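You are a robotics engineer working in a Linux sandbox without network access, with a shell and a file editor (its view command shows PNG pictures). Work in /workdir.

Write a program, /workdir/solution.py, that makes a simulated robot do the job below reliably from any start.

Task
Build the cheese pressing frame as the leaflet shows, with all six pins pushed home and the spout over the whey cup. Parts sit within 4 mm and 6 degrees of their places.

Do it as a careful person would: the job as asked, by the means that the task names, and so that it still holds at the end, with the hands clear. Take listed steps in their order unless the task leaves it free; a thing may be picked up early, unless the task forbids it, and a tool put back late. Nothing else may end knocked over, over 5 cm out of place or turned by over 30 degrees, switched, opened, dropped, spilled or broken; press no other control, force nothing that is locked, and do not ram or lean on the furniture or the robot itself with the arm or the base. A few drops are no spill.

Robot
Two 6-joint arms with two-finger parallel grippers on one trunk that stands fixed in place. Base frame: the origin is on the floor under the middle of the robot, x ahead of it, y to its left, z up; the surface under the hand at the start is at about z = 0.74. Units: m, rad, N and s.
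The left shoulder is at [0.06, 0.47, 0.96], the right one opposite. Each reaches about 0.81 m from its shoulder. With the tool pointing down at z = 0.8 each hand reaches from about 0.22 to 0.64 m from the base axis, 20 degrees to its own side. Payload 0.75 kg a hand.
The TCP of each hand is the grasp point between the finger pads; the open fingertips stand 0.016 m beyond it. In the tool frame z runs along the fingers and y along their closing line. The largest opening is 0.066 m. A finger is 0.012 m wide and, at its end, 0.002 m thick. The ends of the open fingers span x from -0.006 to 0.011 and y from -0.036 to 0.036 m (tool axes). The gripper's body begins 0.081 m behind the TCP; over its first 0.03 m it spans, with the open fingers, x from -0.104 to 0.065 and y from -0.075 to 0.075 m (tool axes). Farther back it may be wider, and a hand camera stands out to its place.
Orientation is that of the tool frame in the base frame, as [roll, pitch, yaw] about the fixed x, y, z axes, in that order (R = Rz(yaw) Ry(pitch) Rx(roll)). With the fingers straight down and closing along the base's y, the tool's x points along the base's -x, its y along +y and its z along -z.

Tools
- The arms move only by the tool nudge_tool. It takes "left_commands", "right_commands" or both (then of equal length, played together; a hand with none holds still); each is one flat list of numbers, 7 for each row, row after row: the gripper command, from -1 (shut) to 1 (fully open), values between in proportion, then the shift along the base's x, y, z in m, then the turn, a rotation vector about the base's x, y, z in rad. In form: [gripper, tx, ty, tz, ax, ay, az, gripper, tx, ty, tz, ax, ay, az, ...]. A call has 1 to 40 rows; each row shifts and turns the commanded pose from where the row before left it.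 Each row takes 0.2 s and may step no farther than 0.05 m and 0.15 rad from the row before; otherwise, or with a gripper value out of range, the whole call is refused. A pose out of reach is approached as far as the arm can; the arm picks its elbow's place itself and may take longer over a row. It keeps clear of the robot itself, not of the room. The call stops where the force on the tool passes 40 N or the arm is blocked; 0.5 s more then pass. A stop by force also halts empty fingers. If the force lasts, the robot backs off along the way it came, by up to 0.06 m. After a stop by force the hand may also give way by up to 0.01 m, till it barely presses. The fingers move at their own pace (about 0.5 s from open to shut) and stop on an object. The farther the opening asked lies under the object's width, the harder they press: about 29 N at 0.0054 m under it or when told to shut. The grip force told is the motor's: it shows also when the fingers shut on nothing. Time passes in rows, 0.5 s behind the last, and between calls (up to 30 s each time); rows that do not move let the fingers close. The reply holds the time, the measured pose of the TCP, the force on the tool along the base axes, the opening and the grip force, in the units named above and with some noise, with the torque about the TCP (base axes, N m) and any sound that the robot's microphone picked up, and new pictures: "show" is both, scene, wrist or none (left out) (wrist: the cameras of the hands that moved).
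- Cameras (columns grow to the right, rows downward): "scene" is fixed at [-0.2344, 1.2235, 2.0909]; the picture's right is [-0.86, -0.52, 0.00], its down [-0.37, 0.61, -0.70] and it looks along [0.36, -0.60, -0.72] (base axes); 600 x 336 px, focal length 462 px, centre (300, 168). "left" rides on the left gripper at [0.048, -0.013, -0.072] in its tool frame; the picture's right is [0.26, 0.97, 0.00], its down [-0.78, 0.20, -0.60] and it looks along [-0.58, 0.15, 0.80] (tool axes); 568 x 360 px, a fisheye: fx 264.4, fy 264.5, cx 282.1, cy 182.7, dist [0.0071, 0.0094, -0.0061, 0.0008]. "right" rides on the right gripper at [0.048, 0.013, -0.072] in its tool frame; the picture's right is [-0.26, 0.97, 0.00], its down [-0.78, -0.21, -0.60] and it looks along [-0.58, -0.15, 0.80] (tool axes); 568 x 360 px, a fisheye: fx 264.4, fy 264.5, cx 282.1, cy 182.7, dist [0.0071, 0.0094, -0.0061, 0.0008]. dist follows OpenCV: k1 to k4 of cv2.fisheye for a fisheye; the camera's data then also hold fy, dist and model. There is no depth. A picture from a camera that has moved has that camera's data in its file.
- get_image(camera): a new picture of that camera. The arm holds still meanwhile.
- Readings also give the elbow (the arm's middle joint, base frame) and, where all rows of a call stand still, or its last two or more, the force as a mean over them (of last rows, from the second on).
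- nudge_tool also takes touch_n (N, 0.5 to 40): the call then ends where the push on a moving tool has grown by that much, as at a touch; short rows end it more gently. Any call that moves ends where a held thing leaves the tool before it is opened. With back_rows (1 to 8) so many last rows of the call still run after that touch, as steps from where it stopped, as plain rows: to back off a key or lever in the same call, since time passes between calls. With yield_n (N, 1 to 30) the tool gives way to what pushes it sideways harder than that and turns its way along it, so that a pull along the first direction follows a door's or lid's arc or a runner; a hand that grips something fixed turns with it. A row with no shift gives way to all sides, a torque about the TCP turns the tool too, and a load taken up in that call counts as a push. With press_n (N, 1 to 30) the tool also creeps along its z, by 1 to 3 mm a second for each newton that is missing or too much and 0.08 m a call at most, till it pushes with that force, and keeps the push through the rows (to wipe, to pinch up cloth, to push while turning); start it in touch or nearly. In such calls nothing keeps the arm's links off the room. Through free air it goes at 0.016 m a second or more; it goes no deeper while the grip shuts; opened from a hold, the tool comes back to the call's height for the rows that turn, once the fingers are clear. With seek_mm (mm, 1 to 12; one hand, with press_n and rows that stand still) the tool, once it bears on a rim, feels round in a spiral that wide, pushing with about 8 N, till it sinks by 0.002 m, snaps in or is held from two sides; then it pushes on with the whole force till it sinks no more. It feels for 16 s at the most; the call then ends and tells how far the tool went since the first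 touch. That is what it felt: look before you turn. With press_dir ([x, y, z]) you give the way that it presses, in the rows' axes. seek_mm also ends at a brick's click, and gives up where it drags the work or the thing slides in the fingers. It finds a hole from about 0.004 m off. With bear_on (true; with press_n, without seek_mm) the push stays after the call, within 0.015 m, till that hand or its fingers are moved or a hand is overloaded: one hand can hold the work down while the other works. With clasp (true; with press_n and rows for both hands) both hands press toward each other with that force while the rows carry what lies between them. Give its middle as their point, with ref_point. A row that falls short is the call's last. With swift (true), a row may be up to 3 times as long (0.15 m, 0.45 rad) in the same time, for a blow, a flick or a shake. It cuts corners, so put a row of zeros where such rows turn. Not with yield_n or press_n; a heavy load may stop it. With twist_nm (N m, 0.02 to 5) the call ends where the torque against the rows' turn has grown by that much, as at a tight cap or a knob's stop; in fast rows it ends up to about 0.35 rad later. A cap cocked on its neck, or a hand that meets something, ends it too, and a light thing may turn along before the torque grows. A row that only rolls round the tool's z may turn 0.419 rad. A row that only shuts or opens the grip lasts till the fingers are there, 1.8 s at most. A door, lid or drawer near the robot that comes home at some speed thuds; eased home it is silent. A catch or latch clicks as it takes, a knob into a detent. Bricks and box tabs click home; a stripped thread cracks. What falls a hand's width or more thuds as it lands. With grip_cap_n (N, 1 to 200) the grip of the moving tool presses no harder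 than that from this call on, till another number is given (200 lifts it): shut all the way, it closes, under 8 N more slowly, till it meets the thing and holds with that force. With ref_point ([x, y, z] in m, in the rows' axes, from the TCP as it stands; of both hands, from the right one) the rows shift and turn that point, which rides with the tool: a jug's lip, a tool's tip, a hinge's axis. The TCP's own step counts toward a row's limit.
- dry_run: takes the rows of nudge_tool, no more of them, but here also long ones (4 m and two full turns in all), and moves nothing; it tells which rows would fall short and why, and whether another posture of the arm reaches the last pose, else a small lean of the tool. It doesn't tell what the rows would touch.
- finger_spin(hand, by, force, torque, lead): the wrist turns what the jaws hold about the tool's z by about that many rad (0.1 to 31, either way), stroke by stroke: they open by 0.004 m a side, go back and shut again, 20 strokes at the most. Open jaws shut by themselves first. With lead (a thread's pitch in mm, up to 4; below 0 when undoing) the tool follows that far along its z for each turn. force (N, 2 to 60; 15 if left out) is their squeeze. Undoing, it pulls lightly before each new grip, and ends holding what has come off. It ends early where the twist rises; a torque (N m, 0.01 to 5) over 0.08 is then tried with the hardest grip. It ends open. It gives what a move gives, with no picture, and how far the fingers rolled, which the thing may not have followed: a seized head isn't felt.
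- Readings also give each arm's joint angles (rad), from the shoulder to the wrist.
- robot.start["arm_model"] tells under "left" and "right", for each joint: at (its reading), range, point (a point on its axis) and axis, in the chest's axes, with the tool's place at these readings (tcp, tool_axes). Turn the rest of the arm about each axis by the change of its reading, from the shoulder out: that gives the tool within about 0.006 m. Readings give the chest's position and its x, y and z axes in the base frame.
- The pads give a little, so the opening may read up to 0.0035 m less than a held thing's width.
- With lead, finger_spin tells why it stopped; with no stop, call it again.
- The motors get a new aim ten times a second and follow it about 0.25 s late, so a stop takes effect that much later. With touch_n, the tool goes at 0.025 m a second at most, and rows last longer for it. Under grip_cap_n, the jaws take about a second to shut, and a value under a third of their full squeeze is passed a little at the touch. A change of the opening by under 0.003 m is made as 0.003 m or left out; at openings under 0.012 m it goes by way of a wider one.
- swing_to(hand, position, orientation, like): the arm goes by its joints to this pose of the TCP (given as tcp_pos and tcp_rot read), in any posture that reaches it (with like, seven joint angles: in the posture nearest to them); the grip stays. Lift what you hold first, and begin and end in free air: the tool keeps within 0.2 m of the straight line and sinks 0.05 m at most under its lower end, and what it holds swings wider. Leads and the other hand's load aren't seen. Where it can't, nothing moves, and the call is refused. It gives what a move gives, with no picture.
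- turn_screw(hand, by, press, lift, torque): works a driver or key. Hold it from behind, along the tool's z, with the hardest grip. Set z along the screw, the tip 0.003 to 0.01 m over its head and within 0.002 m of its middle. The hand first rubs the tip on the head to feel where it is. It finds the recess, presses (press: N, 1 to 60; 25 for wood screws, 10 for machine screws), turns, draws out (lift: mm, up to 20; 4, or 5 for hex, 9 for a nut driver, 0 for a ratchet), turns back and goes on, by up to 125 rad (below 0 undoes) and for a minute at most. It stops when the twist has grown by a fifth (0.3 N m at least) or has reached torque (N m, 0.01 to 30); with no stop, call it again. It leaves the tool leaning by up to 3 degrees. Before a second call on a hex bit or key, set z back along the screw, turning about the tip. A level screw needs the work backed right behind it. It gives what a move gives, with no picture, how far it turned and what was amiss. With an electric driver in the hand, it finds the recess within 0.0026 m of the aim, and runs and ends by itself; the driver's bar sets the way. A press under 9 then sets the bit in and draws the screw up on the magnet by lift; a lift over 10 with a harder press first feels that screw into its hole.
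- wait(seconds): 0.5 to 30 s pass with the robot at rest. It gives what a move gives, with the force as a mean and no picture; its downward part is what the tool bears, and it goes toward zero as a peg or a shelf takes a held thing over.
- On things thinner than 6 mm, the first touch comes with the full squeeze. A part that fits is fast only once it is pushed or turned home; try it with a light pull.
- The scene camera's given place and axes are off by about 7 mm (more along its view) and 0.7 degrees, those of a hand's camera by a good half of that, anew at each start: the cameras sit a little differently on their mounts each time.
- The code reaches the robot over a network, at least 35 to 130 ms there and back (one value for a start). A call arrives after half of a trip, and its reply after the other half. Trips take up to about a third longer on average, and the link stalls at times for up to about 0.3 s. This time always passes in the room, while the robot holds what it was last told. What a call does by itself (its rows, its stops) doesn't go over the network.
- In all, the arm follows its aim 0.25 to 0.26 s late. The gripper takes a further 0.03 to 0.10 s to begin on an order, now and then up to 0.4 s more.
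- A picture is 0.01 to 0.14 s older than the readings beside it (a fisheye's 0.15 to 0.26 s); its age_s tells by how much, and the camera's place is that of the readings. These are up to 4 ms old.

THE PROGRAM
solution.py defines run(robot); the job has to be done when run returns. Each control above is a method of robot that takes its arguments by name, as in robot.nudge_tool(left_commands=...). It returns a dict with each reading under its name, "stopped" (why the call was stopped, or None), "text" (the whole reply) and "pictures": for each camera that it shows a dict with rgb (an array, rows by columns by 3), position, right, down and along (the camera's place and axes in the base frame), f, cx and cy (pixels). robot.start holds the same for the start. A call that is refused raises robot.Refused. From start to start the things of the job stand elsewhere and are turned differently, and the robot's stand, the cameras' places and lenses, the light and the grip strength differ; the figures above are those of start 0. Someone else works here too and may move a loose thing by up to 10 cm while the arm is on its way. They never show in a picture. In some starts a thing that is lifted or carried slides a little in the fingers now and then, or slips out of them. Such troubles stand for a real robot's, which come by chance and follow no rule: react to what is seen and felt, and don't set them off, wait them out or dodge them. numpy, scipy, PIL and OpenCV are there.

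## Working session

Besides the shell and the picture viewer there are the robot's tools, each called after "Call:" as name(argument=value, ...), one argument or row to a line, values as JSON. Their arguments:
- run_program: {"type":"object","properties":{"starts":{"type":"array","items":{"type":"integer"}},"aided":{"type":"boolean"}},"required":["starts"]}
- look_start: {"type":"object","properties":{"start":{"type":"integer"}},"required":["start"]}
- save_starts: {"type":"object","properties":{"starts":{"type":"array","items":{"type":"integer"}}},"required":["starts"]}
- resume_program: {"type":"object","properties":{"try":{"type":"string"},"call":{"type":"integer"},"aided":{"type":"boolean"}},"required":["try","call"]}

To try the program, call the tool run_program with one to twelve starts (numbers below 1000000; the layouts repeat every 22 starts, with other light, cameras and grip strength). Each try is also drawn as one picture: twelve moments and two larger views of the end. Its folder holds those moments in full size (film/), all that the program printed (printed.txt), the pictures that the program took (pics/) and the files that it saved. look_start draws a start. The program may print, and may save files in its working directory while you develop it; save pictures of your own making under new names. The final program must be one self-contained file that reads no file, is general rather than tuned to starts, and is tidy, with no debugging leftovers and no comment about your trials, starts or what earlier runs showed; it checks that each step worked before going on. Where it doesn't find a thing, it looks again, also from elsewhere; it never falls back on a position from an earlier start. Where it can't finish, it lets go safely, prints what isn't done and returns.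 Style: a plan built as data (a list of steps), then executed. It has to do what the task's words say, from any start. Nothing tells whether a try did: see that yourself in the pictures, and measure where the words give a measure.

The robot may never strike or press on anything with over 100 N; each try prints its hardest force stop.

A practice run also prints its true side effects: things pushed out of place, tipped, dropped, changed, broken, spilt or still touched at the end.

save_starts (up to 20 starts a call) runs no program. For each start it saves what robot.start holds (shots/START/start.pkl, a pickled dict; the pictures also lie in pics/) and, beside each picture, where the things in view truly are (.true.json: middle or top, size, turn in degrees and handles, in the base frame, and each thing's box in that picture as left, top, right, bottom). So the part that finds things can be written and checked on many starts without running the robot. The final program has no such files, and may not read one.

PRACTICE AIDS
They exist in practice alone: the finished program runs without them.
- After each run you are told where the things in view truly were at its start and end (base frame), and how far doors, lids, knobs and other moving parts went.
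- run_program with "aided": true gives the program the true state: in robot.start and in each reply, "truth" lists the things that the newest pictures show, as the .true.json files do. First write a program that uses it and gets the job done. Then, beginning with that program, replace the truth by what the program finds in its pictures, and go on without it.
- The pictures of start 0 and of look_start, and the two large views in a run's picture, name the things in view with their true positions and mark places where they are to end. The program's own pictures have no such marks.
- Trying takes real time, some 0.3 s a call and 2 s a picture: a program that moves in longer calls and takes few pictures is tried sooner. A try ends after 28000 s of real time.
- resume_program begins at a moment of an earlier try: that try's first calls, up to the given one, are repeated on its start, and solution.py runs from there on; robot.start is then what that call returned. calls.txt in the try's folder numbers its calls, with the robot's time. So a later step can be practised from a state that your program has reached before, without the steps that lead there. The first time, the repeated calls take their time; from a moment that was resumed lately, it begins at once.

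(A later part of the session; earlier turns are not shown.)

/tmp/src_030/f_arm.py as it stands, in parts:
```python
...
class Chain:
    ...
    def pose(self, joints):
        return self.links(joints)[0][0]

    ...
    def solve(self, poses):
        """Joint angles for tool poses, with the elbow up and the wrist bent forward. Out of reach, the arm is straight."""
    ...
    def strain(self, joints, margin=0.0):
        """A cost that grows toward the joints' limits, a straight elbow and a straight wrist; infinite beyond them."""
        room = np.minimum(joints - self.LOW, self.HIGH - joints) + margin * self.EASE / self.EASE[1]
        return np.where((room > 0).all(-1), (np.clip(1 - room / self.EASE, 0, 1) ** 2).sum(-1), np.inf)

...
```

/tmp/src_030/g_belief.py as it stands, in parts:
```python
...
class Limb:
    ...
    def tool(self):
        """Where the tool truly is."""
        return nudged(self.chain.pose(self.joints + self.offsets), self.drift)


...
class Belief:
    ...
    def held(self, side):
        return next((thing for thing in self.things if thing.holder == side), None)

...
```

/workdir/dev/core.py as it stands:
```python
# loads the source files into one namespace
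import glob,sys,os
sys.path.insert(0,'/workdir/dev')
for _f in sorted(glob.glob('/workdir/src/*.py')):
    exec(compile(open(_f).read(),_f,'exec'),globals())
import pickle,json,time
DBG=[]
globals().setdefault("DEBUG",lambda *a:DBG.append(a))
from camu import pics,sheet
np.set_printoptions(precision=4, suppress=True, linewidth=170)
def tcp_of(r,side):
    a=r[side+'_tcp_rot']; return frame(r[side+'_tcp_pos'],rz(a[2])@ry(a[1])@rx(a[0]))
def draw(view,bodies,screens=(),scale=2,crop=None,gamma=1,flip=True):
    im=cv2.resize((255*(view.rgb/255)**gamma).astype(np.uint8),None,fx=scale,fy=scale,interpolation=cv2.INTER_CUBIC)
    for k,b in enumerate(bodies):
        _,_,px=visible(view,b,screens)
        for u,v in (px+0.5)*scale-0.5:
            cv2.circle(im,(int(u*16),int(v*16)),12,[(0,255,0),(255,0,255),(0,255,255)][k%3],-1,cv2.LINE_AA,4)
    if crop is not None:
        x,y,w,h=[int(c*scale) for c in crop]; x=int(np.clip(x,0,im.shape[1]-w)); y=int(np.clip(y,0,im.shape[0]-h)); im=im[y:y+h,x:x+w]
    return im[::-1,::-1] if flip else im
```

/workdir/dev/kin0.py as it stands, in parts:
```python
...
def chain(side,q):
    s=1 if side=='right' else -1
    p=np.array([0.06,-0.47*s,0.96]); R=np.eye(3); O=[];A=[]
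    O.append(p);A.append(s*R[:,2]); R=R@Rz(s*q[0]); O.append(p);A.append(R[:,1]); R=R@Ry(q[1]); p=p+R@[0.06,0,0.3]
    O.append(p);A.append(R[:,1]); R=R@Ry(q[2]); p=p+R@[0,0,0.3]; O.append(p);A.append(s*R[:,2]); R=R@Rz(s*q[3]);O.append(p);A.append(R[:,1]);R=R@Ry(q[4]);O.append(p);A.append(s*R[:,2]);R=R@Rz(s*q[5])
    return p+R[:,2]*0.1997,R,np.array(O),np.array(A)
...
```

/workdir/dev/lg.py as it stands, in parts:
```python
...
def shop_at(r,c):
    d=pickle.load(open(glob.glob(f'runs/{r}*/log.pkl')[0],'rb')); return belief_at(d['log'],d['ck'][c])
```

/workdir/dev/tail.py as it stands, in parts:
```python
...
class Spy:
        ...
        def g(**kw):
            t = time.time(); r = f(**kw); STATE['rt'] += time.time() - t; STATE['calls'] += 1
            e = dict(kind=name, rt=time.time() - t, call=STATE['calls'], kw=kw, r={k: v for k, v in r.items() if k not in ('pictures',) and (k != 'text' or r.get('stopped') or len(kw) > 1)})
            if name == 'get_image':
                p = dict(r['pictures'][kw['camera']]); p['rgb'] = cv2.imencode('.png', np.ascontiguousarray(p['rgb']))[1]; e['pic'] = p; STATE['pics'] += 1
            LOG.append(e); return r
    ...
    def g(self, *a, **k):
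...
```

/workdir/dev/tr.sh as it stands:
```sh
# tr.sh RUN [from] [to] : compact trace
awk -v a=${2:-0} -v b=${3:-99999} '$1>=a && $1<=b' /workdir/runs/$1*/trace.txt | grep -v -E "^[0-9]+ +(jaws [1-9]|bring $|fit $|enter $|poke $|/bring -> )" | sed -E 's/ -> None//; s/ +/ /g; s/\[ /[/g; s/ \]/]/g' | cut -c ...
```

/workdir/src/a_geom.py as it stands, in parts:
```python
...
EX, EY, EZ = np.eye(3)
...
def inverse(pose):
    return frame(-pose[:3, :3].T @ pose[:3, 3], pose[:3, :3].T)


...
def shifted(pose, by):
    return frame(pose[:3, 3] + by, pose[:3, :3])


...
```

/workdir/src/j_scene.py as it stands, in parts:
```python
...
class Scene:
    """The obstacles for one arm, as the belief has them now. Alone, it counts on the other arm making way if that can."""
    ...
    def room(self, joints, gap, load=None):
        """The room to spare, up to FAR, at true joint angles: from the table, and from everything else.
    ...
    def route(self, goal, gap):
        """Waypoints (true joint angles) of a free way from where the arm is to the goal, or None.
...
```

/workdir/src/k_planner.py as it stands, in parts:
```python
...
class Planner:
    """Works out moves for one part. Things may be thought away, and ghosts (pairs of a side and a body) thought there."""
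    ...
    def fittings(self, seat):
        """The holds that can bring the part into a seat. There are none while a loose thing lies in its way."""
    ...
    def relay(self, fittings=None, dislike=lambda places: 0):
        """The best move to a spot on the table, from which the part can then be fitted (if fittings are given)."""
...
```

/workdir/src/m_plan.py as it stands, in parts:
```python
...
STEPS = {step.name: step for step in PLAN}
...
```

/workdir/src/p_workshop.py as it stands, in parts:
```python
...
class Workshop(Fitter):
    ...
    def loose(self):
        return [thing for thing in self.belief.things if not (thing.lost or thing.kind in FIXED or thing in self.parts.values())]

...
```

```bash
cd /workdir; cat src/k_planner.py src/i_grips.py; cat dev/build.py dev/tail.py
```

```text
# ---------------------------------------------------------------- choosing arms, grips, spots and viewpoints

@dataclass
class Berth:
    """Where a part is taken or left: its pose there, the way out, how far that runs in its mates, and the mates."""
    pose: np.ndarray
    way: np.ndarray = field(default_factory=EZ.copy)
    depth: float = 0.0
    mates: tuple = ()


@dataclass
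class Hold:
    """How an arm serves a berth: the grip, the symmetry that the part is turned by, and the opening of the jaws."""
    cost: float
    side: str
    grip: Grip
    symmetry: np.ndarray
    gap: float


@dataclass
class Move:
    """The next move of a part: the hold that picks it up, and the spot for it if it cannot go straight to its seat."""
    cost: float
    thing: Thing
    pick: Hold
    spot: Berth = None


BACK_OFF = 60 * MM      # the open hand comes and goes this far along its fingers
STAND_OFF = 25 * MM     # a part is brought this near to its mates by a free route
RELAY_COST = 1.6        # of setting a part down and taking it anew; an easy hold costs nothing
POOR = 4.5
NO_MOVE = Move(np.inf, None, None)
EYE = np.array([48, 0, -72]) * MM   # the camera, in the tool's frame


@functools.cache
def usable_grips(kind):
    """The grips in which the part stays clear of the palm. Those that hide its leading end or its spout from the camera cost more."""
    palm, grips = hand_skin()[0][~hand_skin()[1].any(1)], []
    for grip in GRIPS[kind][0]:
        if SHAPES[kind].distance(carry(grip.tool, palm)).min() > 5 * MM:
            end = carry(inverse(grip.tool), {"pin": (0.04, 0, 0), "dish": (-0.08, 0, 0.028)}.get(kind, (0, 0, 0)))
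            hidden = end[0] > EYE[0] and kind not in ("lever", "guide bar") or kind == "dish" and abs(end[1]) < 0.05
            grips.append(replace(grip, cost=grip.cost + 0.5 * hidden))
    return grips


def stations(tools, berth):
    """Tool poses on the way of the open hand to the part, and on the way of the part out of the berth."""
    backs, outs = np.array([0, 0.2, 0.5, 1]) * BACK_OFF, np.linspace(0, berth.depth + STAND_OFF, 4)[1:]
    poses = np.repeat(tools[:, None], len(backs) + len(outs), 1)
    poses[:, :len(backs), :3, 3] -= backs[:, None] * tools[:, None, :3, 2]
    poses[:, len(backs):, :3, 3] += outs[:, None] * berth.way
    return poses, len(backs)


def strains(limb, tools):
    joints = limb.chain.solve(tools).reshape(tools.shape[:-2] + (6,))
    return limb.chain.strain(joints - limb.offsets), joints


def right_way_up(kind, pose):
    """The symmetries that leave a part, as it lies, with that side up for which its grips are made."""
    ups = (pose @ GRIPS[kind][1])[:, 2, :3] @ (-EY if KINDS[kind].resting[2, 1] else EZ)
    return GRIPS[kind][1][ups > ups.max() - 0.02]


def opening_for(width, spare=8 * MM):
    return np.clip(width + spare, 13 * MM, MAX_GAP)


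def holds(scene, kind, berth, grips, taking):
    """The best hold for each of these grips that can serve the berth."""
    if not grips:
        return {}
    symmetries = GRIPS[kind][1] if berth.mates else right_way_up(kind, berth.pose)
    in_part = np.array([grip.tool for grip in grips])
    which, turned = (grid.ravel() for grid in np.indices((len(grips), len(symmetries))))
    poses, opened = stations(berth.pose @ symmetries[turned] @ in_part[which], berth)
    strain, joints = strains(scene.limb, poses)
    cost = strain.max(1)
    if kind == "pin" and not berth.mates:
        cost += 2 * np.abs((berth.pose @ symmetries[turned])[:, 2, 1])
    keep = np.flatnonzero(cost < 2.5)
    if not len(keep):
        return {}
    which, turned, joints, cost = which[keep], turned[keep], joints[keep], cost[keep]
    widths = np.array([grips[k].width for k in which])

    def crowding(rows, gaps):
        table, rest = (room.reshape(rows.shape[:2]).min(1) for room in scene.room(rows.reshape(-1, 6), np.repeat(gaps, rows.shape[1])))
        return np.where((table > -0.8 * MM) & (rest > -1.2 * MM), 1.2 * np.clip(1 - rest / (8 * MM), 0, 2) ** 2, np.inf)

    cost = cost + crowding(joints[:, opened:], widths) / 2
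    best = {}
    for spare, extra in ((20 * MM, 0.0), (11 * MM, 0.3), (6 * MM, 0.9)) if taking else ((8 * MM, 0.0),):
        gaps = opening_for(widths, spare)
        total = cost + crowding(joints[:, :opened], gaps) + extra
        for k in np.flatnonzero(np.isfinite(total)):
            grip = grips[which[k]]
            if grip not in best or total[k] < best[grip].cost:
                best[grip] = Hold(total[k], scene.side, grip, symmetries[turned[k]], gaps[k])
    return best


def free_spots(belief, thing, count):
    """Random poses in which the part would lie on the bare table clear of all others, and the room round each."""
    table, kind = belief.table, KINDS[thing.kind]
    free = table.top()
    for body in table.fixtures + [Body(other.shape, other.pose) for other in belief.things
                                  if other is not thing and not other.lost and not other.holder]:
        rows, columns = table.cells(carry(body.pose, body.shape.skeleton))
        cv2.fillConvexPoly(free, cv2.convexHull(np.column_stack([columns, rows]).astype(np.int32)), 0)
    room = cv2.distanceTransform(free, cv2.DIST_L2, 5) * table.CELL
    cells = table.grid[(room > 20 * MM) & (table.grid[..., 0] < 0.7)]
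    poses = np.tile(np.eye(4), (count, 1, 1))
    poses[:, :3, :3], poses[:, :3, 3] = rz(belief.rng.uniform(-np.pi, np.pi, count)), cells[belief.rng.integers(len(cells), size=count)]
    poses = poses @ kind.resting
    room = room[table.cells(part_skin(kind.name)[:60] @ poses[:, :3, :3].transpose(0, 2, 1) + poses[:, None, :3, 3])].min(1)
    return poses[room > 11 * MM], room[room > 11 * MM]


def reach_costs(belief, kind, poses, others):
    """For each pose on the table a lower bound on the cost of serving it, with the holds at the move's other end."""
    best = np.full(len(poses), np.inf)
    for side, other in others.items():
        grips = sorted(other, key=lambda grip: grip.cost + other[grip].cost)[:40]
        if grips:
            limb = belief.limbs[side]
            near = np.flatnonzero(np.linalg.norm((poses[:, :3, 3] - limb.chain.shoulder)[:, :2], axis=1) < 0.72)
            in_part = right_way_up(kind, poses[0])[::1 + (kind not in ("pin", "guide bar")), None] @ np.array([grip.tool for grip in grips])
            costs = strains(limb, poses[near, None, None] @ in_part)[0] + [grip.cost + other[grip].cost for grip in grips]
            best[near] = np.minimum(best[near], costs.min((1, 2), initial=np.inf))
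    return best


def cost_of(move):
    return move.cost


def leaves_room(side, grip):
    """Whether a hand that holds the lever like this keeps to the right of the plunger."""
    return side == "right" and carry(grip.tool, hand_skin()[0])[:, 1].max() < -5 * MM


def cheapest(first, second):
    """The cost of the best pair of holds with the same arm and grip, and the first of that pair."""
    pairs = [(grip.cost + hold.cost + second[side][grip].cost, hold)
             for side in first for grip, hold in first[side].items() if grip in second.get(side, ())]
    return min(pairs, key=lambda pair: pair[0], default=(np.inf, None))


class Planner:
    """Works out moves for one part. Things may be thought away, and ghosts (pairs of a side and a body) thought there."""

    def __init__(self, belief, thing, without=(), ghosts=(), berth=None):
        self.belief, self.thing, self.kind, self.berth = belief, thing, thing.kind, berth or Berth(thing.pose)
        self.scenes = {side: Scene(belief, side, (thing, *without), True, [body for whose, body in ghosts if whose == side])
                       for side in SIDES if belief.held(side) in (None, thing)}

    def serve(self, berth, taking, among=None):
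        return {side: holds(scene, self.kind, berth, list(among.get(side, ())) if among else usable_grips(self.kind), taking)
                for side, scene in self.scenes.items()}

    def picks(self):
        if self.thing.holder:
            grip = replace(self.thing.grip, tool=inverse(self.thing.pose), cost=0.0)
            return {self.thing.holder: {grip: Hold(0.0, self.thing.holder, grip, np.eye(4), grip.width)}}
        return self.serve(self.berth, True)

    def ease(self):
        """The cost of the easiest pick."""
        return min((grip.cost + hold.cost for picks in self.picks.values() for grip, hold in picks.items()), default=np.inf)

    def fittings(self, seat):
        """The holds that can bring the part into a seat. There are none while a loose thing lies in its way."""
        scene = next(iter(self.scenes.values()))
        swept = carry(seat.pose, part_skin(self.kind)) + np.linspace(0, seat.depth + STAND_OFF, 8)[:, None, None] * seat.way
        if scene.distances(swept, [body for thing, body in scene.things.items() if thing not in seat.mates]).min() < 1.5 * MM:
            return {}
        grips = {side: usable_grips(self.kind) + list(self.picks.get(side, ())) * bool(self.thing.holder) for side in SIDES}
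        return self.serve(seat, False, {side: [grip for grip in grips[side] if not grip.makeshift] for side in SIDES})

    def direct(self, fittings):
        cost, pick = cheapest(self.picks, fittings)
        return Move(cost, self.thing, pick)

    def relay(self, fittings=None, dislike=lambda places: 0):
        """The best move to a spot on the table, from which the part can then be fitted (if fittings are given)."""
        poses, room = free_spots(self.belief, self.thing, 12000)
        best, within = NO_MOVE, np.ones(len(poses), bool)
        for served in filter(None, (self.picks, fittings)):
            shoulders = np.reshape([self.belief.limbs[side].chain.shoulder[:2] for side in served if served[side]], (-1, 2))
            within &= (np.linalg.norm(poses[:, None, :2, 3] - shoulders, axis=2) < 0.7).any(1)
        poses, room = poses[within][:900], room[within][:900]
        if not len(poses):
            return best
        plain = RELAY_COST + 0.6 * np.clip(1 - room / (45 * MM), 0, 1) ** 2 + dislike(poses[:, :3, 3])
        bounds = plain + reach_costs(self.belief, self.kind, poses, self.picks)
        if fittings:
            bounds += reach_costs(self.belief, self.kind, poses, fittings)
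        for tried, k in enumerate(np.argsort(bounds)[:40]):
            if bounds[k] + 0.03 * tried >= best.cost:
                break
            spot = Berth(poses[k])
            cost, pick = cheapest(self.picks, self.serve(spot, False, self.picks))
            if fittings and np.isfinite(cost):
                cost += cheapest(self.serve(spot, True, fittings), fittings)[0]
            if cost + plain[k] < best.cost:
                best = Move(cost + plain[k], self.thing, pick, spot)
        return best


def viewpoints(belief, side, target, distance, lowest=60, tried=()):
    """Joint angles, best first, from which the camera sees a point clear of the fingers, from at least so many degrees up."""
    limb, scene = belief.limbs[side], Scene(belief, side)
    sight = unit(limb.mount[:3, :3] @ [0, -0.36, 1])
    yaw, pitch, roll, far = (grid.ravel() for grid in np.meshgrid(
        np.arange(-180, 180, 15) * DEG, np.arange(-70, 51, 10) * DEG, np.array([-20, 0, 20]) * DEG, [0.85, 1, 1.2]))
    tools = np.tile(np.eye(4), (len(yaw), 1, 1))
    tools[:, :3, :3] = rz(yaw) @ ry(pitch) @ rx(roll) @ DOWN
    rays = tools[:, :3, :3] @ sight
    eyes = target - rays * distance * far[:, None]
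    tools[:, :3, 3] = eyes - tools[:, :3, :3] @ limb.mount[:3, 3]
    strain, joints = strains(limb, tools)
    cost = (strain + 0.2 * np.linalg.norm(joints - limb.joints, axis=1) + 1.5 * np.abs(np.log(far)) + 0.5 * np.abs(roll)
            + 4 * np.maximum(lowest * DEG - np.arcsin(-rays[:, 2]), 0))
    for eye in tried:
        cost += 2 * np.exp(-np.linalg.norm(eyes - eye, axis=1) / (0.35 * distance))
    order = np.argsort(cost)[:200]
    order = order[np.isfinite(cost[order])]
    if not len(order):
        return []
    held = belief.held(side)
    room = np.minimum(*scene.room(joints[order], MAX_GAP, held and (held.kind, held.pose)))
    cost = np.where(room > 15 * MM, cost[order], np.inf)
    for body in list(scene.things.values()) + scene.fixtures + scene.other:
        into = inverse(body.pose)
        if body.shape.distance(carry(into, [target]))[0] > 12 * MM:
            cost += 2 * body.shape.hides(carry(into, target), carry(into, eyes[order]), 4 * MM)
    return [joints[order[k]] for k in np.argsort(cost)[:4] if np.isfinite(cost[k])]


# ---------------------------------------------------------------- grips

@dataclass(eq=False)
class Grip:
    """A way to hold a part. A makeshift one is only good for setting the part down elsewhere."""
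    tool: np.ndarray        # the tool's pose in the part's frame
    pad: np.ndarray         # where the pads touch, in the tool's frame
    width: float
    cost: float
    makeshift: bool = False


def grips_at(point, closing, down, width, below, tilts, cost=0.0, skew=0, makeshift=False):
    """Grips on a point (mm) with the fingertips reaching so far below it, for tilts about the closing line.

    The tilts are given with their costs; a positive one leans the fingers toward closing x down.
    Each comes twice: with the camera on the leading side and on the trailing side.
    """
    closing, down = np.array(closing, float), np.array(down, float)
    skewing = turn(np.cross(closing, down) * skew * DEG)
    for (tilt, extra), sign in itertools.product(tilts.items(), (1, -1)):
        z = skewing @ turn(closing * tilt * DEG) @ down
        y = skewing @ closing * sign
        sunk = below - (width / 2 + 8) * abs(np.sin(skew * DEG))
        pad = np.array([3.2, 0, 16 - (sunk - 5 * abs(np.sin(tilt * DEG))) / np.cos(tilt * DEG)]) * MM
        rotation = np.column_stack([np.cross(y, z), y, z])
        yield Grip(frame(np.array(point) * MM - rotation @ pad, rotation), pad, width * MM, cost + extra,
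                   makeshift or skew != 0)


def either_way(tilts):
    return {sign * tilt: cost for tilt, cost in tilts.items() for sign in (1, -1)}


LEANS = {0: 0.0, 12: 0.0, 22: 0.05, 30: 0.15, 37: 0.35, 43: 0.7, 50: 1.3}


def stick_grips(heights, width):
    """For the posts and the plunger, which lie on their side and are fitted upright."""
    below, tilts = width / 2 - 2.5, either_way({0: 0.5, 12: 0.3, 22: 0.05, 30: 0.0, 37: 0.2, 43: 0.6})
    for height, cost in heights.items():
        yield from grips_at((0, 0, height), EX, EY, width, below, tilts, cost)
    for skew in (-22, -14, 14, 22):
        yield from grips_at((0, 0, min(heights)), EX, EY, width, below, either_way({0: 0, 20: 0}), abs(skew) / 15, skew)


def beam_grips(places, width, height):
    below = height / 2 - 2.2
    for y, cost in places.items():
        yield from grips_at((0, y, height / 2), EX, -EZ, width, below, either_way(LEANS), cost)
        for skew in (-24, -16, -9, 9, 16, 24):
            yield from grips_at((0, y, height / 2), EX, -EZ, width, below, either_way({0: 0, 22: 0}), cost + abs(skew) / 10, skew)


def wall_grips(angles, radius, z, below, skews=()):
    for angle in angles * DEG:
        outward = np.array([np.cos(angle), np.sin(angle), 0])
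        yield from grips_at(radius * outward + z * EZ, outward, -EZ, 3.7, below, either_way(LEANS))
        for skew in skews:
            yield from grips_at(radius * outward + z * EZ, outward, -EZ, 3.7, below + 3, either_way({43: 0.7, 50: 1.0, 57: 1.4}),
                                abs(skew) / 12, skew)


def round_grips(z, width, below):
    return grips_at((0, 0, z), EX, -EZ, width, below, LEANS)


def pin_grips():
    tilts = either_way({0: 0.5, 12: 0.4, 22: 0.15, 30: 0.0, 37: 0.2})
    yield from grips_at((-13, 0, 0), EY, -EZ, 15.8, 5.8, tilts)
    yield from grips_at((-13, 0, 0), EY, -EZ, 15.8, 3.8, tilts, 0.6)
    for tilt, cost in either_way({0: 0.4, 15: 0.5, 30: 0.8}).items():
        yield from grips_at((-10.8, 0, 5.8), EX, -EZ, 21.6, 2 + 4 * abs(np.sin(tilt * DEG)), {tilt: cost}, makeshift=True)
        for x in (8, 18):
            yield from grips_at((x, 0, 0), EY, -EZ, 6, 3, {tilt: cost}, x / 20, makeshift=True)


def spins(axis, count):
    return np.array([frame(rotation=rotation) for rotation in turns(axis, np.arange(count) * 2 * np.pi / count)])


# For each part its grips, and the turns that leave it the same.
GRIPS = {kind: (list(grips), symmetries) for kind, (grips, symmetries) in {
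    "tall post": (stick_grips({85: 0.0, 102: 0.1}, 25.8), spins(2, 2)),
    "short post": (stick_grips({75: 0.0, 98: 0.2}, 25.8), spins(2, 2)),
    "plunger": (stick_grips({70: 0.3, 84: 0.0, 108: 0.2}, 19.0), spins(2, 2)),
    "guide bar": (beam_grips({0: 0.0, 22: 0.1, -22: 0.1, 45: 0.4, -45: 0.4}, 37.8, 17.6), spins(2, 2)),
    "lever": (beam_grips({-45: 0.1, -26: 0.0, 30: 0.4, 48: 0.6, -75: 0.4, -105: 0.9}, 10.8, 20.6), spins(2, 1)),
    "dish": (wall_grips(np.arange(-150, 151, 15), 48.2, 14.5, 5), spins(2, 1)),
    "mould": (wall_grips(np.zeros(1), 36.2, 52.5, 7.5, (-24, -12, 12, 24)), spins(2, 24)),
    "cup": (round_grips(20, 43.4, 10), spins(2, 24)),
    "follower": (round_grips(20, 31.4, 9.5), spins(2, 24)),
    "peg": (round_grips(48, 10.4, 12), spins(2, 24)),
    "large weight": (round_grips(8, 54, 5.7), spins(2, 24)),
    "middling weight": (round_grips(8, 44, 5.7), spins(2, 24)),
    "small weight": (round_grips(8, 34, 5.7), spins(2, 24)),
    "pin": (pin_grips(), spins(0, 36)),
}.items()}
MAX_GAP = 66 * MM
# usage: build.py final | build.py [until=NAME] [resume=RUN:CALL]
import sys,glob,pickle,base64,os
os.chdir('/workdir')
src=''.join(open(f).read() for f in sorted(glob.glob('src/*.py')))
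o=dict(a.split('=') for a in sys.argv[1:] if '=' in a)
if 'final' not in sys.argv:
    blob=start=None
    if 'resume' in o:
        r,c=o['resume'].split(':'); d=pickle.load(open(glob.glob(f'runs/{r}*/log.pkl')[0],'rb')); blob=base64.b64encode(d['ck'][int(c)]).decode()
        start={k:(v if not hasattr(v,'tolist') else v.tolist()) for k,v in d['log'][0]['start'].items() if k.startswith(('left_','right_','chest'))}
    src+=f"\nRESUME={blob!r}\nSTART={start!r}\nUNTIL={o.get('until')!r}\nKEEP_LOOKS={o.get('keep','1')=='1'}\n"+open('dev/tail.py').read()
    if 'extra' in o: src+=open(o['extra']).read()
open('solution.py','w').write(src); compile(src,'solution.py','exec')


# ======== development wrapper
import pickle, time, zlib, base64, traceback, io, copy
np.set_printoptions(precision=1, suppress=True, linewidth=200)
LOG = []; CK = {}; STATE = dict(calls=0, depth=0, rt=0.0, pics=0)
def say(*a): LOG.append(dict(kind='say', call=STATE['calls'], text=' ' * STATE['depth'] + ' '.join(map(str, a))))
class Spy:
    def __init__(s, robot): s.robot = robot; s.start = robot.start; s.Refused = robot.Refused
    def __getattr__(s, name):
        f = getattr(s.robot, name)
        def g(**kw):
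            t = time.time(); r = f(**kw); STATE['rt'] += time.time() - t; STATE['calls'] += 1
            e = dict(kind=name, rt=time.time() - t, call=STATE['calls'], kw=kw, r={k: v for k, v in r.items() if k not in ('pictures',) and (k != 'text' or r.get('stopped') or len(kw) > 1)})
            if name == 'get_image':
                p = dict(r['pictures'][kw['camera']]); p['rgb'] = cv2.imencode('.png', np.ascontiguousarray(p['rgb']))[1]; e['pic'] = p; STATE['pics'] += 1
            LOG.append(e); return r
        return g
def pack(shop):
    b = shop.belief
    d = dict(cov=b.cov, limbs={s: {k: v for k, v in vars(l).items() if k != 'chain'} for s, l in b.limbs.items()},
             things=[{**vars(t), 'grip': t.grip and vars(t.grip)} for t in b.things], seen=np.packbits(b.table.seen), bare=np.packbits(b.table.bare),
             hands={s: {k: v for k, v in vars(h).items() if k not in ('robot', 'belief', 'limb')} for s, h in shop.hands.items()},
             parts={k: b.things.index(t) for k, t in shop.parts.items()}, calls=STATE['calls'], fresh=1)
    return zlib.compress(pickle.dumps(d))
def unpack(shop, blob):
    d = pickle.loads(zlib.decompress(blob)); b = shop.belief; b.cov = d['cov']
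    for s in SIDES: vars(b.limbs[s]).update(d['limbs'][s]); vars(shop.hands[s]).update({k: v for k, v in d['hands'][s].items() if k != 'play' or d.get('fresh')})
    b.things = []
    for t in d['things']:
        x = Thing(t['kind'], t['pose'], t['slot']); vars(x).update(t); x.grip = t['grip'] and Grip(**t['grip']); b.things.append(x)
    for k in ('seen', 'bare'): setattr(b.table, k, np.unpackbits(d[k])[:b.table.seen.size].reshape(b.table.seen.shape).astype(bool))
    if b.of_kind('base'): b.table.place_fixtures(b.of_kind('base')[0].pose[:3, 3]); b.table.mark_edge()
    shop.parts = {k: b.things[i] for k, i in d['parts'].items()}; STATE['calls'] = d['calls']
def brief(x):
    if isinstance(x, (Thing, Step)): return x.kind
    if isinstance(x, Mouth): return '@' + x.mate
    if isinstance(x, Hold): return f'{x.side} c{x.cost:.1f}+{x.grip.cost:.1f} w{x.grip.width*1e3:.0f} gap{x.gap*1e3:.0f} z{np.round(x.grip.tool[:3,2]*100).astype(int)} x{np.round(x.grip.tool[:3,0]*100).astype(int)} at{np.round(x.grip.tool[:3,3]*1e3).astype(int)}' + ' MK' * x.grip.makeshift
    if isinstance(x, Berth): return str(x.pose[:3, 3] * 100)
    if isinstance(x, Move): return f'move {x.thing.kind} {x.cost:.1f}' + (' via ' + brief(x.spot) if x.spot else '')
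    if isinstance(x, dict): return ' '.join(t.kind.replace(' ', '')[:6] + '-' * (not v) for t, v in x.items() if v is not None)
    if isinstance(x, (float, np.floating)): return f'{x*1e3:.1f}m' if abs(x) < 0.1 else f'{x:.2f}'
    if isinstance(x, np.ndarray): return str(x * 100) if x.shape == (3,) else ''
    if isinstance(x, (list, tuple)): return '(' + ' '.join(map(brief, x)) + ')' if isinstance(x, tuple) else ''
    return str(x)
def traced(cls, name, extra=None, pre=False):
    f = getattr(cls, name)
    def g(self, *a, **k):
        head = name + ' ' + ' '.join(map(brief, a if name in ('take', 'put', 'next_move', 'jaws') else a[3:4] if name == 'slide' else ()))
        if pre: say(head); head = '/' + name
        STATE['depth'] += 1
        try: r = f(self, *a, **k)
        except Exception as e:
            STATE['depth'] -= 1; say(head, '!!', repr(e)[:150]); raise
        STATE['depth'] -= 1
        if pre is None and STATE['depth'] > 1: return r
        if not pre or r is not None or extra: say(head, '->', brief(r), extra(self, *a) if extra else '')
        return r
    setattr(cls, name, g)
_look = Lookout.look
def look(self, side, *a, **k):
    b = self.belief; n = [t for t in b.things if not t.lost]; before = pack(self) if KEEP_LOOKS else None; held = b.held(side); h0 = held and held.pose; t0 = b.limbs[side].tool()
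    r = _look(self, side, *a, **k)
    LOG.append(dict(kind='snap', call=STATE['calls'], side=side, before=before, camera=b.camera(side), tools={s: (l.tool(), l.gap) for s, l in b.limbs.items()},
                    things=[(t.kind, b.pose(t), r.get(t), t.holder) for t in b.things if not t.lost]))
    say('look', side[0], sum(v is True for v in r.values()), *['-' + t.kind for t, v in r.items() if v is False], *([f'held:{r.get(held)}'] if held else []), *['NEW ' + t.kind for t in b.things if not t.lost and t not in n], *['LOST ' + t.kind for t in n if t.lost],
        'dtool', step_to(t0, b.limbs[side].tool())[:3] * 1e3, *(['dheld', step_to(h0, held.pose) * [1e3, 1e3, 1e3, 57, 57, 57]] if held else []))
    return r
Lookout.look = look
_drive = Hand.drive
def drive(self, rows, ways=None):
    e = dict(kind='drive', side=self.side, q0=self.limb.joints.copy(), centre0=self.bias.copy(), aim=self.aim.copy(), n=len(rows), ways=ways)
    _drive(self, rows, ways); e.update(q1=self.limb.joints.copy(), centre1=self.bias + e['aim'] - self.aim, bias=self.bias.copy(), call=STATE['calls']); LOG.append(e)
Hand.drive = drive
def lastF(s):
    r = next(e for e in LOG[::-1] if e['kind'] == 'nudge_tool')['r']; return f"F{np.array(r[s + '_wrist_force'])}"
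def err(self, goal, point=None, *a):
    t = self.limb.tool(); point = goal[:3, 3] if not isinstance(point, np.ndarray) else point
    return f"err{leverage(goal[:3, 3], point) @ step_to(goal, t) * [1e3, 1e3, 1e3, 57, 57, 57]}"
def seated(self, thing, step, *a):
    if thing.holder: return ''
    st = self.seat(step); c = thing.shape.ball[0]; d = step_to(st.pose, thing.pose)
    return f"off{(carry(thing.pose, c) - carry(st.pose, c)) * 1e3} rot{d[3:] * 57} h{self.height(thing, step) * 1e3:.1f}"
for _n in ('take', 'put', 'bring', 'survey', 'enter'): traced(Workshop, _n, pre=True)
traced(Workshop, 'review', lambda s, h, t, st, *a: seated(s, t, st))
for _n in ('fit',): traced(Workshop, _n, pre=True)
for _n in ('next_move',): traced(Workshop, _n)
traced(Workshop, 'slide')
traced(Hand, 'push', lambda s, g, f: f'{np.linalg.norm(f):.1f}N ' + err(s, g))
traced(Hand, 'jaws', lambda s, *a: f'{s.limb.gap*1e3:.1f}')
for _n in ('steer', 'glide', 'travel_to'): traced(Hand, _n, err)
traced(Hand, 'seek', lambda s, *a: ' '.join(l[:90] for l in LOG[-1]['r']['text'].split('\n') if 'touch' in l or 'stopped' in l))
_advance = Workshop.advance
class Until(Exception): pass
def advance(self, step):
    if UNTIL in self.parts: raise Until
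    CK[STATE['calls']] = pack(self); say('==== STEP', step.name, 'call', STATE['calls']); STEPLOG.append(f"{step.name.replace(' ', '')[:9]}@{STATE['calls']}")
    return _advance(self, step)
Workshop.advance = advance; STEPLOG = []
def run(robot):
    t0 = time.time(); spy = Spy(robot)
    if RESUME:
        pictures = dict(robot.start.get('pictures') or {})
        for s in SIDES: pictures[s] = dict(rgb=np.zeros((8, 8, 3)), f=1, cx=0, cy=0, position=[0, 0, 0], right=EX, down=EY, along=EZ)
        spy.start = {**START, 'pictures': pictures}
    LOG.append(dict(kind='start', start={k: v for k, v in spy.start.items() if k != 'pictures'}))
    shop = Workshop(spy)
    try:
        if RESUME: unpack(shop, base64.b64decode(RESUME))
        else: shop.prepare()
        try: shop.work()
        except Hopeless as e: print('HOPELESS', e)
        CK[STATE['calls']] = pack(shop); shop.withdraw()
    except Until: pass
    except Exception:
        print(traceback.format_exc()[-500:])
    CK[STATE['calls']] = pack(shop)
    print(f"calls {STATE['calls']} pics {STATE['pics']} real {time.time() - t0:.0f} s, in calls {STATE['rt']:.0f} s; {' '.join(STEPLOG)}")
    pickle.dump(dict(log=LOG, ck=CK), open('log.pkl', 'wb'))
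    open('trace.txt', 'w').write(''.join(f"{e['call']} {e['text']}\n" for e in LOG if e['kind'] == 'say'))
```

```bash
cd /workdir; cat dev/lg.py | head -50; bash dev/tr.sh 034 552 586 | cut -c1-220 | head -70; cat /tmp/r.py
```

```text
from core import *
import glob,zlib,types
os.chdir('/workdir')
def log(r): return pickle.load(open(glob.glob(f'runs/{r}*/log.pkl')[0],'rb'))['log']
def pic(L,c):
    p=dict(next(e for e in L if e['kind']=='get_image' and e['call']==c)['pic']); p['rgb']=cv2.imdecode(p['rgb'],1); return p
def snap(L,c): return next(e for e in L if e['kind']=='snap' and e['call']==c)
def overlay(L,c,scale=1,crop=None,lines=True,focus=None,size=(240,180),gamma=0.85):
    s=snap(L,c); v=View(pic(L,c)); v.pose=s['camera']
    B=[Body(SHAPES[k],p) for k,p,r,h in s['things']]; H=[Body(finger_shape(g),t) for t,g in s['tools'].values()]
    if focus is not None:
        k,p,*_=next((t for t in s['things'] if t[3]),None) if focus[0]=='held' else min((t for t in s['things'] if t[0]==focus[0]),key=lambda t:np.linalg.norm(t[1][:3,3]-v.pose[:3,3]))
        px=v.project(carry(p,np.array(focus[1])*MM)); crop=(px[0]-size[0]/2,px[1]-size[1]/2,*size)
    return np.ascontiguousarray(draw(v,B+H if lines else [],B+H,scale=scale,crop=crop,gamma=gamma))
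def belief_at(L,c):
    g={}; exec(open('dev/tail.py').read().split('def brief')[0],globals())
    st=dict(L[0]['start']); st['pictures']={s:dict(rgb=np.zeros((8,8,3)),f=1,cx=0,cy=0,position=[0,0,0],right=EX,down=EY,along=EZ) for s in SIDES}
    shop=Workshop(types.SimpleNamespace(start=st)); unpack(shop,snap(L,c)['before'] if not isinstance(c,bytes) else c); return shop
if __name__=='__main__':
    # lg.py RUN calls... [s=scale] [raw] [f=kind:x,y,z] [w=W,H]
    L=log(sys.argv[1]); o=dict(a.split('=') for a in sys.argv[2:] if '=' in a); C=[int(a) for a in sys.argv[2:] if a.isdigit()]
    f=o.get('f'); f=f and (f.split(':')[0].replace('_',' '),eval(f.split(':')[1]) if ':' in f else (0,0,0))
    ims=[overlay(L,c,float(o.get('s',2 if f else 1)),lines=l,focus=f,size=eval(o.get('w','240,180'))) for l in ((False,) if 'raw' in sys.argv else (False,True) if 'both' in sys.argv else (True,)) for c in C]
    sheet(ims,'v/a.png',int(o.get('c',min(len(ims),len(C) if 'both' in sys.argv and len(C)>1 else 3 if f else 2))),C*2)
def shop_at(r,c):
    d=pickle.load(open(glob.glob(f'runs/{r}*/log.pkl')[0],'rb')); return belief_at(d['log'],d['ck'][c])
552 look l 1 dtool [-0.3 0.1 -0.1]
552 ==== STEP lever call 552
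552 next_move lever -> move lever 2.1 via [29.3 -6. 74.] 
552 take lever left c0.0+0.0 w11 gap31 z[0 -21 -98] x[0 98 -21] at[0 -27 20] True
554 travel_to err[1.6 0.3 0. -0.1 -0.2 0.2]
556 look l 5 dtool [0.3 0.4 0.3]
558 glide err[-0. 1.4 -0.3 0.2 0.3 0.1]
559 look l 3 dtool [-0.5 0.9 0.3]
560 glide err[0.4 -0.3 -0.2 0.2 0. -0.3]
561 steer err[-0.8 -0.3 0.2 0.2 0. -0.4]
562 steer err[0.3 -0.7 0.5 0.2 -0. -0.4]
563 jaws 0.0m 9.8
564 jaws 0.0m 9.8
565 glide err[0.2 -1.2 -0.4 -0.3 -0. -0.]
566 look l 4 held:True dtool [-0.2 0.8 0.2] dheld [-0.5 0.3 1. 0.7 -0.5 -0.1]
566 put lever [29.3 -6. 74.]
566 travel_to !! Setback('the left arm has no free route')
566 /bring !! Setback('the left arm has no free route')
566 /put !! Setback('the left arm has no free route')
567 jaws 0.0m 9.8
567 ==== STEP lever call 567
567 next_move lever -> move lever 2.1 via [28.8 -5.9 74.] 
567 put lever [28.8 -5.9 74.]
567 travel_to !! Setback('the left arm has no free route')
567 /bring !! Setback('the left arm has no free route')
567 /put !! Setback('the left arm has no free route')
568 jaws 0.0m 9.8
568 ==== STEP lever call 568
568 next_move lever -> move lever 2.1 via [29.9 -3.6 74.] 
568 put lever [29.9 -3.6 74.]
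568 travel_to !! Setback('the left arm has no free route')
568 /bring !! Setback('the left arm has no free route')
568 /put !! Setback('the left arm has no free route')
569 jaws 0.0m 9.8
569 ==== STEP lever call 569
569 next_move lever -> move lever 2.2 via [30.2 -7.2 74.] 
569 put lever [30.2 -7.2 74.]
569 travel_to !! Setback('the left arm has no free route')
569 /bring !! Setback('the left arm has no free route')
569 /put !! Setback('the left arm has no free route')
570 jaws 0.0m 9.8
570 ==== STEP lever call 570
570 next_move lever -> move lever 2.2 via [29.1 -5.2 74.] 
570 put lever [29.1 -5.2 74.]
570 travel_to !! Setback('the left arm has no free route')
570 /bring !! Setback('the left arm has no free route')
570 /put !! Setback('the left arm has no free route')
571 jaws 0.0m 9.8
571 ==== STEP lever call 571
571 next_move lever -> move lever 1.9 via [30.1 -5. 74.] 
571 put lever [30.1 -5. 74.]
571 travel_to !! Setback('the left arm has no free route')
571 /bring !! Setback('the left arm has no free route')
571 /put !! Setback('the left arm has no free route')
572 jaws 0.0m 9.8
572 ==== STEP lever call 572
572 next_move lever -> move lever 2.0 via [29.9 -3.4 74.] 
572 put lever [29.9 -3.4 74.]
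572 travel_to !! Setback('the left arm has no free route')
572 /bring !! Setback('the left arm has no free route')
572 /put !! Setback('the left arm has no free route')
573 jaws 0.0m 9.8
573 ==== STEP lever call 573
573 next_move lever -> move lever 3.4 via [27.9 13.3 74.] 
573 put lever [27.9 13.3 74.]
573 travel_to !! Setback('the left arm has no free route')
573 /bring !! Setback('the left arm has no free route')
573 /put !! Setback('the left arm has no free route')
574 jaws 0.0m 9.8
574 ==== STEP lever call 574
import sys; sys.path.insert(0,'/workdir/dev')
from lg import *
np.set_printoptions(precision=3)
s=shop_at('034',567); b=s.belief; t=b.held('left'); l=b.limbs['left']
t0=time.time(); m=s.move_for(STEPS['lever']); print(m.cost,m.spot.pose[:3,3],time.time()-t0)
goal=l.chain.solve(shifted(m.spot.pose,0.025*EZ)@inverse(t.pose))[0]; sc=Scene(b,'left'); q=l.joints+l.offsets
print(q,goal,sc.room(np.array([q,goal]),l.gap,(t.kind,t.pose)))
for k,x in enumerate(np.linspace(q,goal,12)): print(l.chain.pose(x)[:3,3],np.array(sc.room(x[None],l.gap,(t.kind,t.pose))).ravel()*1e3)
for k in range(3):
    t0=time.time(); r=sc.route(goal,l.gap); print(None if r is None else len(r),time.time()-t0)
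for z in (0.05,0.1,0.15,0.2,0.25,0.3):
    for e in (q,goal):
        x=l.chain.solve(shifted(l.chain.pose(e),z*EZ)); print(z,x[0],l.chain.strain(x),np.array(sc.room(x,l.gap,(t.kind,t.pose))).ravel()*1e3,end=' | ')
    print()
```

```bash
cd /workdir; cat src/f_arm.py; cat > /tmp/r.py <<'E'
import sys; sys.path.insert(0,'/workdir/dev')
from lg import *
np.set_printoptions(precision=3,suppress=True,linewidth=200)
s=shop_at('034',567); b=s.belief; t=b.held('left'); l=b.limbs['left']
p=Planner(b,t); f=s.fittings(p,STEPS['lever']); m=p.relay(f); print(m.cost,m.spot.pose[:3,3])
goal=l.chain.solve(shifted(m.spot.pose,0.025*EZ)@inverse(t.pose))[0]; sc=Scene(b,'left'); q=l.joints+l.offsets
print(q,goal,sc.room(np.array([q,goal]),l.gap,(t.kind,t.pose)))
for k,x in enumerate(np.linspace(q,goal,12)): print(l.chain.pose(x)[:3,3],np.array(sc.room(x[None],l.gap,(t.kind,t.pose))).ravel()*1e3)
for k in range(3):
    t0=time.time(); r=sc.route(goal,l.gap); print(None if r is None else len(r),time.time()-t0)
for z in (0.05,0.1,0.15,0.2,0.25,0.3):
    for e in (q,goal):
        x=l.chain.solve(shifted(l.chain.pose(e),z*EZ)); print(z,x[0],l.chain.strain(x),np.array(sc.room(x,l.gap,(t.kind,t.pose))).ravel()*1e3,end=' | ')
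    print()
print(b.limbs['right'].tool()[:3,3])
E
OMP_NUM_THREADS=1 python /tmp/r.py
```

```text
# ---------------------------------------------------------------- the arms

class Chain:
    """Kinematics of one arm."""

    LOW = np.array([-1.9, -1.2, 0.48, -2.9, 0.22, -2.93])
    HIGH = np.array([1.9, 1.19, 2.85, 2.9, 2.12, 2.93])
    EASE = np.array([0.3, 0.14, 0.45, 0.4, 0.45, 0.25])
    UPPER, FORE, HAND = np.array([0.0595, 0, 0.3]), 0.3, 0.1998
    CRANK = np.arctan2(UPPER[0], UPPER[2])

    def __init__(self, side, chest):
        self.sign = 1 if side == "right" else -1
        self.shoulder = np.array([0.06, -0.47 * self.sign, 0]) + chest

    def links(self, joints):
        """Tool poses, elbows and wrists for rows of joint angles."""
        q = np.atleast_2d(joints)
        upper = rz(self.sign * q[:, 0]) @ ry(q[:, 1])
        fore = upper @ ry(q[:, 2])
        elbow = self.shoulder + upper @ self.UPPER
        wrist = elbow + fore[:, :, 2] * self.FORE
        poses = np.tile(np.eye(4), (len(q), 1, 1))
        poses[:, :3, :3] = fore @ rz(self.sign * q[:, 3]) @ ry(q[:, 4]) @ rz(self.sign * q[:, 5])
        poses[:, :3, 3] = wrist + poses[:, :3, 2] * self.HAND
        return poses, elbow, wrist

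    def pose(self, joints):
        return self.links(joints)[0][0]

    def jacobian(self, joints):
        poses = self.links(joints + np.vstack([np.zeros(6), 1e-6 * np.eye(6)]))[0]
        return np.array([step_to(poses[0], pose) for pose in poses[1:]]).T / 1e-6

    def solve(self, poses):
        """Joint angles for tool poses, with the elbow up and the wrist bent forward. Out of reach, the arm is straight."""
        poses = np.reshape(poses, (-1, 4, 4))
        wrist = poses[:, :3, 3] - poses[:, :3, 2] * self.HAND - self.shoulder
        span, upper = np.linalg.norm(wrist, axis=1), np.linalg.norm(self.UPPER)
        bend = np.arccos(np.clip((span ** 2 - upper ** 2 - self.FORE ** 2) / (2 * upper * self.FORE), -1, 1))
        swing = np.arctan2(wrist[:, 1], wrist[:, 0])
        lean = (np.arctan2(np.hypot(wrist[:, 0], wrist[:, 1]), wrist[:, 2])
                - np.arctan2(self.FORE * np.sin(bend), upper + self.FORE * np.cos(bend)))
        m = (rz(swing) @ ry(lean + bend)).transpose(0, 2, 1) @ poses[:, :3, :3]
        return np.column_stack([self.sign * swing, lean - self.CRANK, bend + self.CRANK,
                                self.sign * np.arctan2(m[:, 1, 2], m[:, 0, 2]), np.arccos(np.clip(m[:, 2, 2], -1, 1)),
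                                self.sign * np.arctan2(m[:, 2, 1], -m[:, 2, 0])])

    def strain(self, joints, margin=0.0):
        """A cost that grows toward the joints' limits, a straight elbow and a straight wrist; infinite beyond them."""
        room = np.minimum(joints - self.LOW, self.HIGH - joints) + margin * self.EASE / self.EASE[1]
        return np.where((room > 0).all(-1), (np.clip(1 - room / self.EASE, 0, 1) ** 2).sum(-1), np.inf)

    def near(self, pose, joints):
        """The joint angles for a pose that is close to that of the given ones."""
        scale = np.array([1, 1, 1, 0.15, 0.15, 0.15])
        for _ in range(4):
            jacobian, miss = self.jacobian(joints) * scale[:, None], step_to(self.pose(joints), pose) * scale
            joints = joints + np.linalg.solve(jacobian.T @ jacobian + 1e-4 * np.eye(6), jacobian.T @ miss)
        return joints
5.901678720650883 [0.5 0.4 0.7]
[ 0.6  1.   0.9  0.1  1.1 -0.7] [ 0.1  0.6  1.6 -0.3  0.9  1.4] (array([0., 0.]), array([0., 0.]))
[0.6 0.1 0.8] [24.1 16.8]
[0.6 0.2 0.8] [24.4 26.1]
[0.6 0.2 0.8] [19.5 12.8]
[0.6 0.2 0.8] [15.7 -4.2]
[0.6 0.2 0.8] [ 13.1 -12.6]
[0.6 0.3 0.8] [ 11.9 -16.3]
[0.6 0.3 0.8] [ 11.9 -10.3]
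[0.6 0.3 0.8] [13.1 30. ]
[0.6 0.4 0.8] [15.2 30. ]
[0.6 0.4 0.8] [17.9 30. ]
[0.5 0.4 0.8] [21.3 30. ]
[0.5 0.4 0.8] [25. 30.]
3 0.1791980266571045
3 0.06517601013183594
3 0.049950599670410156
0.05 [ 0.6  0.9  0.8  0.1  1.2 -0.7] [0.] [30.  17.9] | 0.05 [ 0.1  0.5  1.6 -0.2  1.   1.4] [0.] [30. 30.] | 
0.1 [ 0.6  0.9  0.7  0.1  1.3 -0.6] [0.2] [30. 30.] | 0.1 [ 0.1  0.5  1.5 -0.2  1.1  1.4] [0.] [30. 30.] | 
0.15 [ 0.6  0.9  0.6  0.1  1.5 -0.6] [0.7] [30. 30.] | 0.15 [ 0.1  0.4  1.5 -0.2  1.3  1.3] [0.] [30. 30.] | 
0.2 [ 0.6  1.   0.2  0.1  1.8 -0.6] [inf] [30. 30.] | 0.2 [ 0.1  0.4  1.3 -0.2  1.4  1.3] [0.] [30. 30.] | 
0.25 [ 0.6  0.9  0.2  0.1  1.8 -0.6] [inf] [30. 30.] | 0.25 [ 0.1  0.3  1.2 -0.2  1.6  1.3] [0.] [30. 30.] | 
0.3 [ 0.6  0.9  0.2  0.1  1.9 -0.6] [inf] [30. 30.] | 0.3 [ 0.1  0.4  1.  -0.2  1.7  1.2] [0.] [30. 30.] | 
[ 0.3 -0.5  1. ]
```

```bash
cd /workdir; diff /tmp/src_030/k_planner.py src/k_planner.py | head -60; ls -la --time-style=full-iso src/*.py runs/034*/ | cut -c30-; cat > /tmp/r.py <<'E'
import sys; sys.path.insert(0,'/workdir/dev')
from lg import *
s=shop_at('034',567); b=s.belief; t=b.held('left'); l=b.limbs['left']
np.set_printoptions(precision=3,suppress=True,linewidth=200)
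p=Planner(b,t); f=s.fittings(p,STEPS['lever']); print({k:len(v) for k,v in f.items()}, {k:min((h.cost+g.cost for g,h in v.items()),default=None) for k,v in f.items()})
for k in range(3):
    m=p.relay(f); print(m.cost,m.spot.pose[:3,3])
print([(x.kind,x.pose[:3,3]) for x in s.loose()])
E
OMP_NUM_THREADS=1 python /tmp/r.py
```

```text
35c35,37
< RELAY_COST = 1.6
---
> RELAY_COST = 1.6        # of setting a part down and taking it anew; an easy hold costs nothing
> POOR = 4.5
> NO_MOVE = Move(np.inf, None, None)
139a142,150
> def cost_of(move):
>     return move.cost
> 
> 
> def leaves_room(side, grip):
>     """Whether a hand that holds the lever like this keeps to the right of the plunger."""
>     return side == "right" and carry(grip.tool, hand_skin()[0])[:, 1].max() < -5 * MM
> 
> 
148c159
<     """Works out moves for one part, with some things thought away if asked."""
---
>     """Works out moves for one part. Things may be thought away, and ghosts (pairs of a side and a body) thought there."""
150c161
<     def __init__(self, belief, thing, without=(), sides=SIDES, ghosts=(), berth=None):
---
>     def __init__(self, belief, thing, without=(), ghosts=(), berth=None):
152c163,164
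<         self.scenes = {side: Scene(belief, side, (thing, *without), True, ghosts) for side in sides}
---
>         self.scenes = {side: Scene(belief, side, (thing, *without), True, [body for whose, body in ghosts if whose == side])
>                        for side in SIDES if belief.held(side) in (None, thing)}
169a182,186
>         """The holds that can bring the part into a seat. There are none while a loose thing lies in its way."""
>         scene = next(iter(self.scenes.values()))
>         swept = carry(seat.pose, part_skin(self.kind)) + np.linspace(0, seat.depth + STAND_OFF, 8)[:, None, None] * seat.way
>         if scene.distances(swept, [body for thing, body in scene.things.items() if thing not in seat.mates]).min() < 1.5 * MM:
>             return {}
180,181c197
<         best = Move(np.inf, self.thing, None)
<         within = np.ones(len(poses), bool)
---
>         best, within = NO_MOVE, np.ones(len(poses), bool)
7 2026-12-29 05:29:22.894549368 +0000 src/a_geom.py
9 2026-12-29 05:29:22.895432968 +0000 src/b_shape.py
9 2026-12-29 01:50:33.008638876 +0000 src/c_hand.py
4 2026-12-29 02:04:57.658869464 +0000 src/d_view.py
8 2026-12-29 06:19:58.286046027 +0000 src/e_parts.py
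0 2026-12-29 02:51:34.749741217 +0000 src/f_arm.py
1 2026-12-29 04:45:21.093155315 +0000 src/g_belief.py
4 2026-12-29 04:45:21.092910015 +0000 src/h_finder.py
3 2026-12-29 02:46:05.414160148 +0000 src/i_grips.py
1 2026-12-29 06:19:58.285485427 +0000 src/j_scene.py
0 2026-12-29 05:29:22.901434452 +0000 src/k_planner.py
0 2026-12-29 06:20:52.285972731 +0000 src/l_motion.py
0 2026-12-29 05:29:22.903488704 +0000 src/m_plan.py
7 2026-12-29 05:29:22.905466615 +0000 src/n_lookout.py
6 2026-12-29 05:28:18.465189955 +0000 src/o_fitter.py
1 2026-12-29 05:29:22.907302417 +0000 src/p_workshop.py



 4096 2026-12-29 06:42:14.977377080 +0000 .
 4096 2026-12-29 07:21:24.805476191 +0000 ..
19498 1970-01-01 00:00:00.000000000 +0000 calls.txt
 4096 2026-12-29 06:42:14.861377075 +0000 film
37387 1970-01-01 00:00:00.000000000 +0000 film.png
32226 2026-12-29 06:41:33.517375331 +0000 log.pkl
 4096 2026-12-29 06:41:23.443698073 +0000 pics
  649 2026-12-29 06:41:33.493375330 +0000 printed.txt
95826 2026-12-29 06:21:08.704967535 +0000 solution.py
20265 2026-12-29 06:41:33.521521961 +0000 trace.txt
{'left': 55, 'right': 40} {'left': np.float64(4.3016786968090255), 'right': np.float64(0.22064123051682366)}
5.901678720650883 [0.516 0.415 0.74 ]
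1.9912421824641882 [ 0.306 -0.047  0.74 ]
2.527769032514186 [0.283 0.163 0.74 ]
[('middling weight', array([ 0.531, -0.078,  0.74 ])), ('pin', array([0.408, 0.378, 0.748])), ('large weight', array([ 0.494, -0.331,  0.74 ])), ('peg', array([ 0.443, -0.451,  0.74 ])), ('small weight', array([ 0.222, -0.431,  0.74 ])), ('lever', array([0.032, 0.   , 0.015])), ('pin', array([ 0.256, -0.343,  0.756]))]
```

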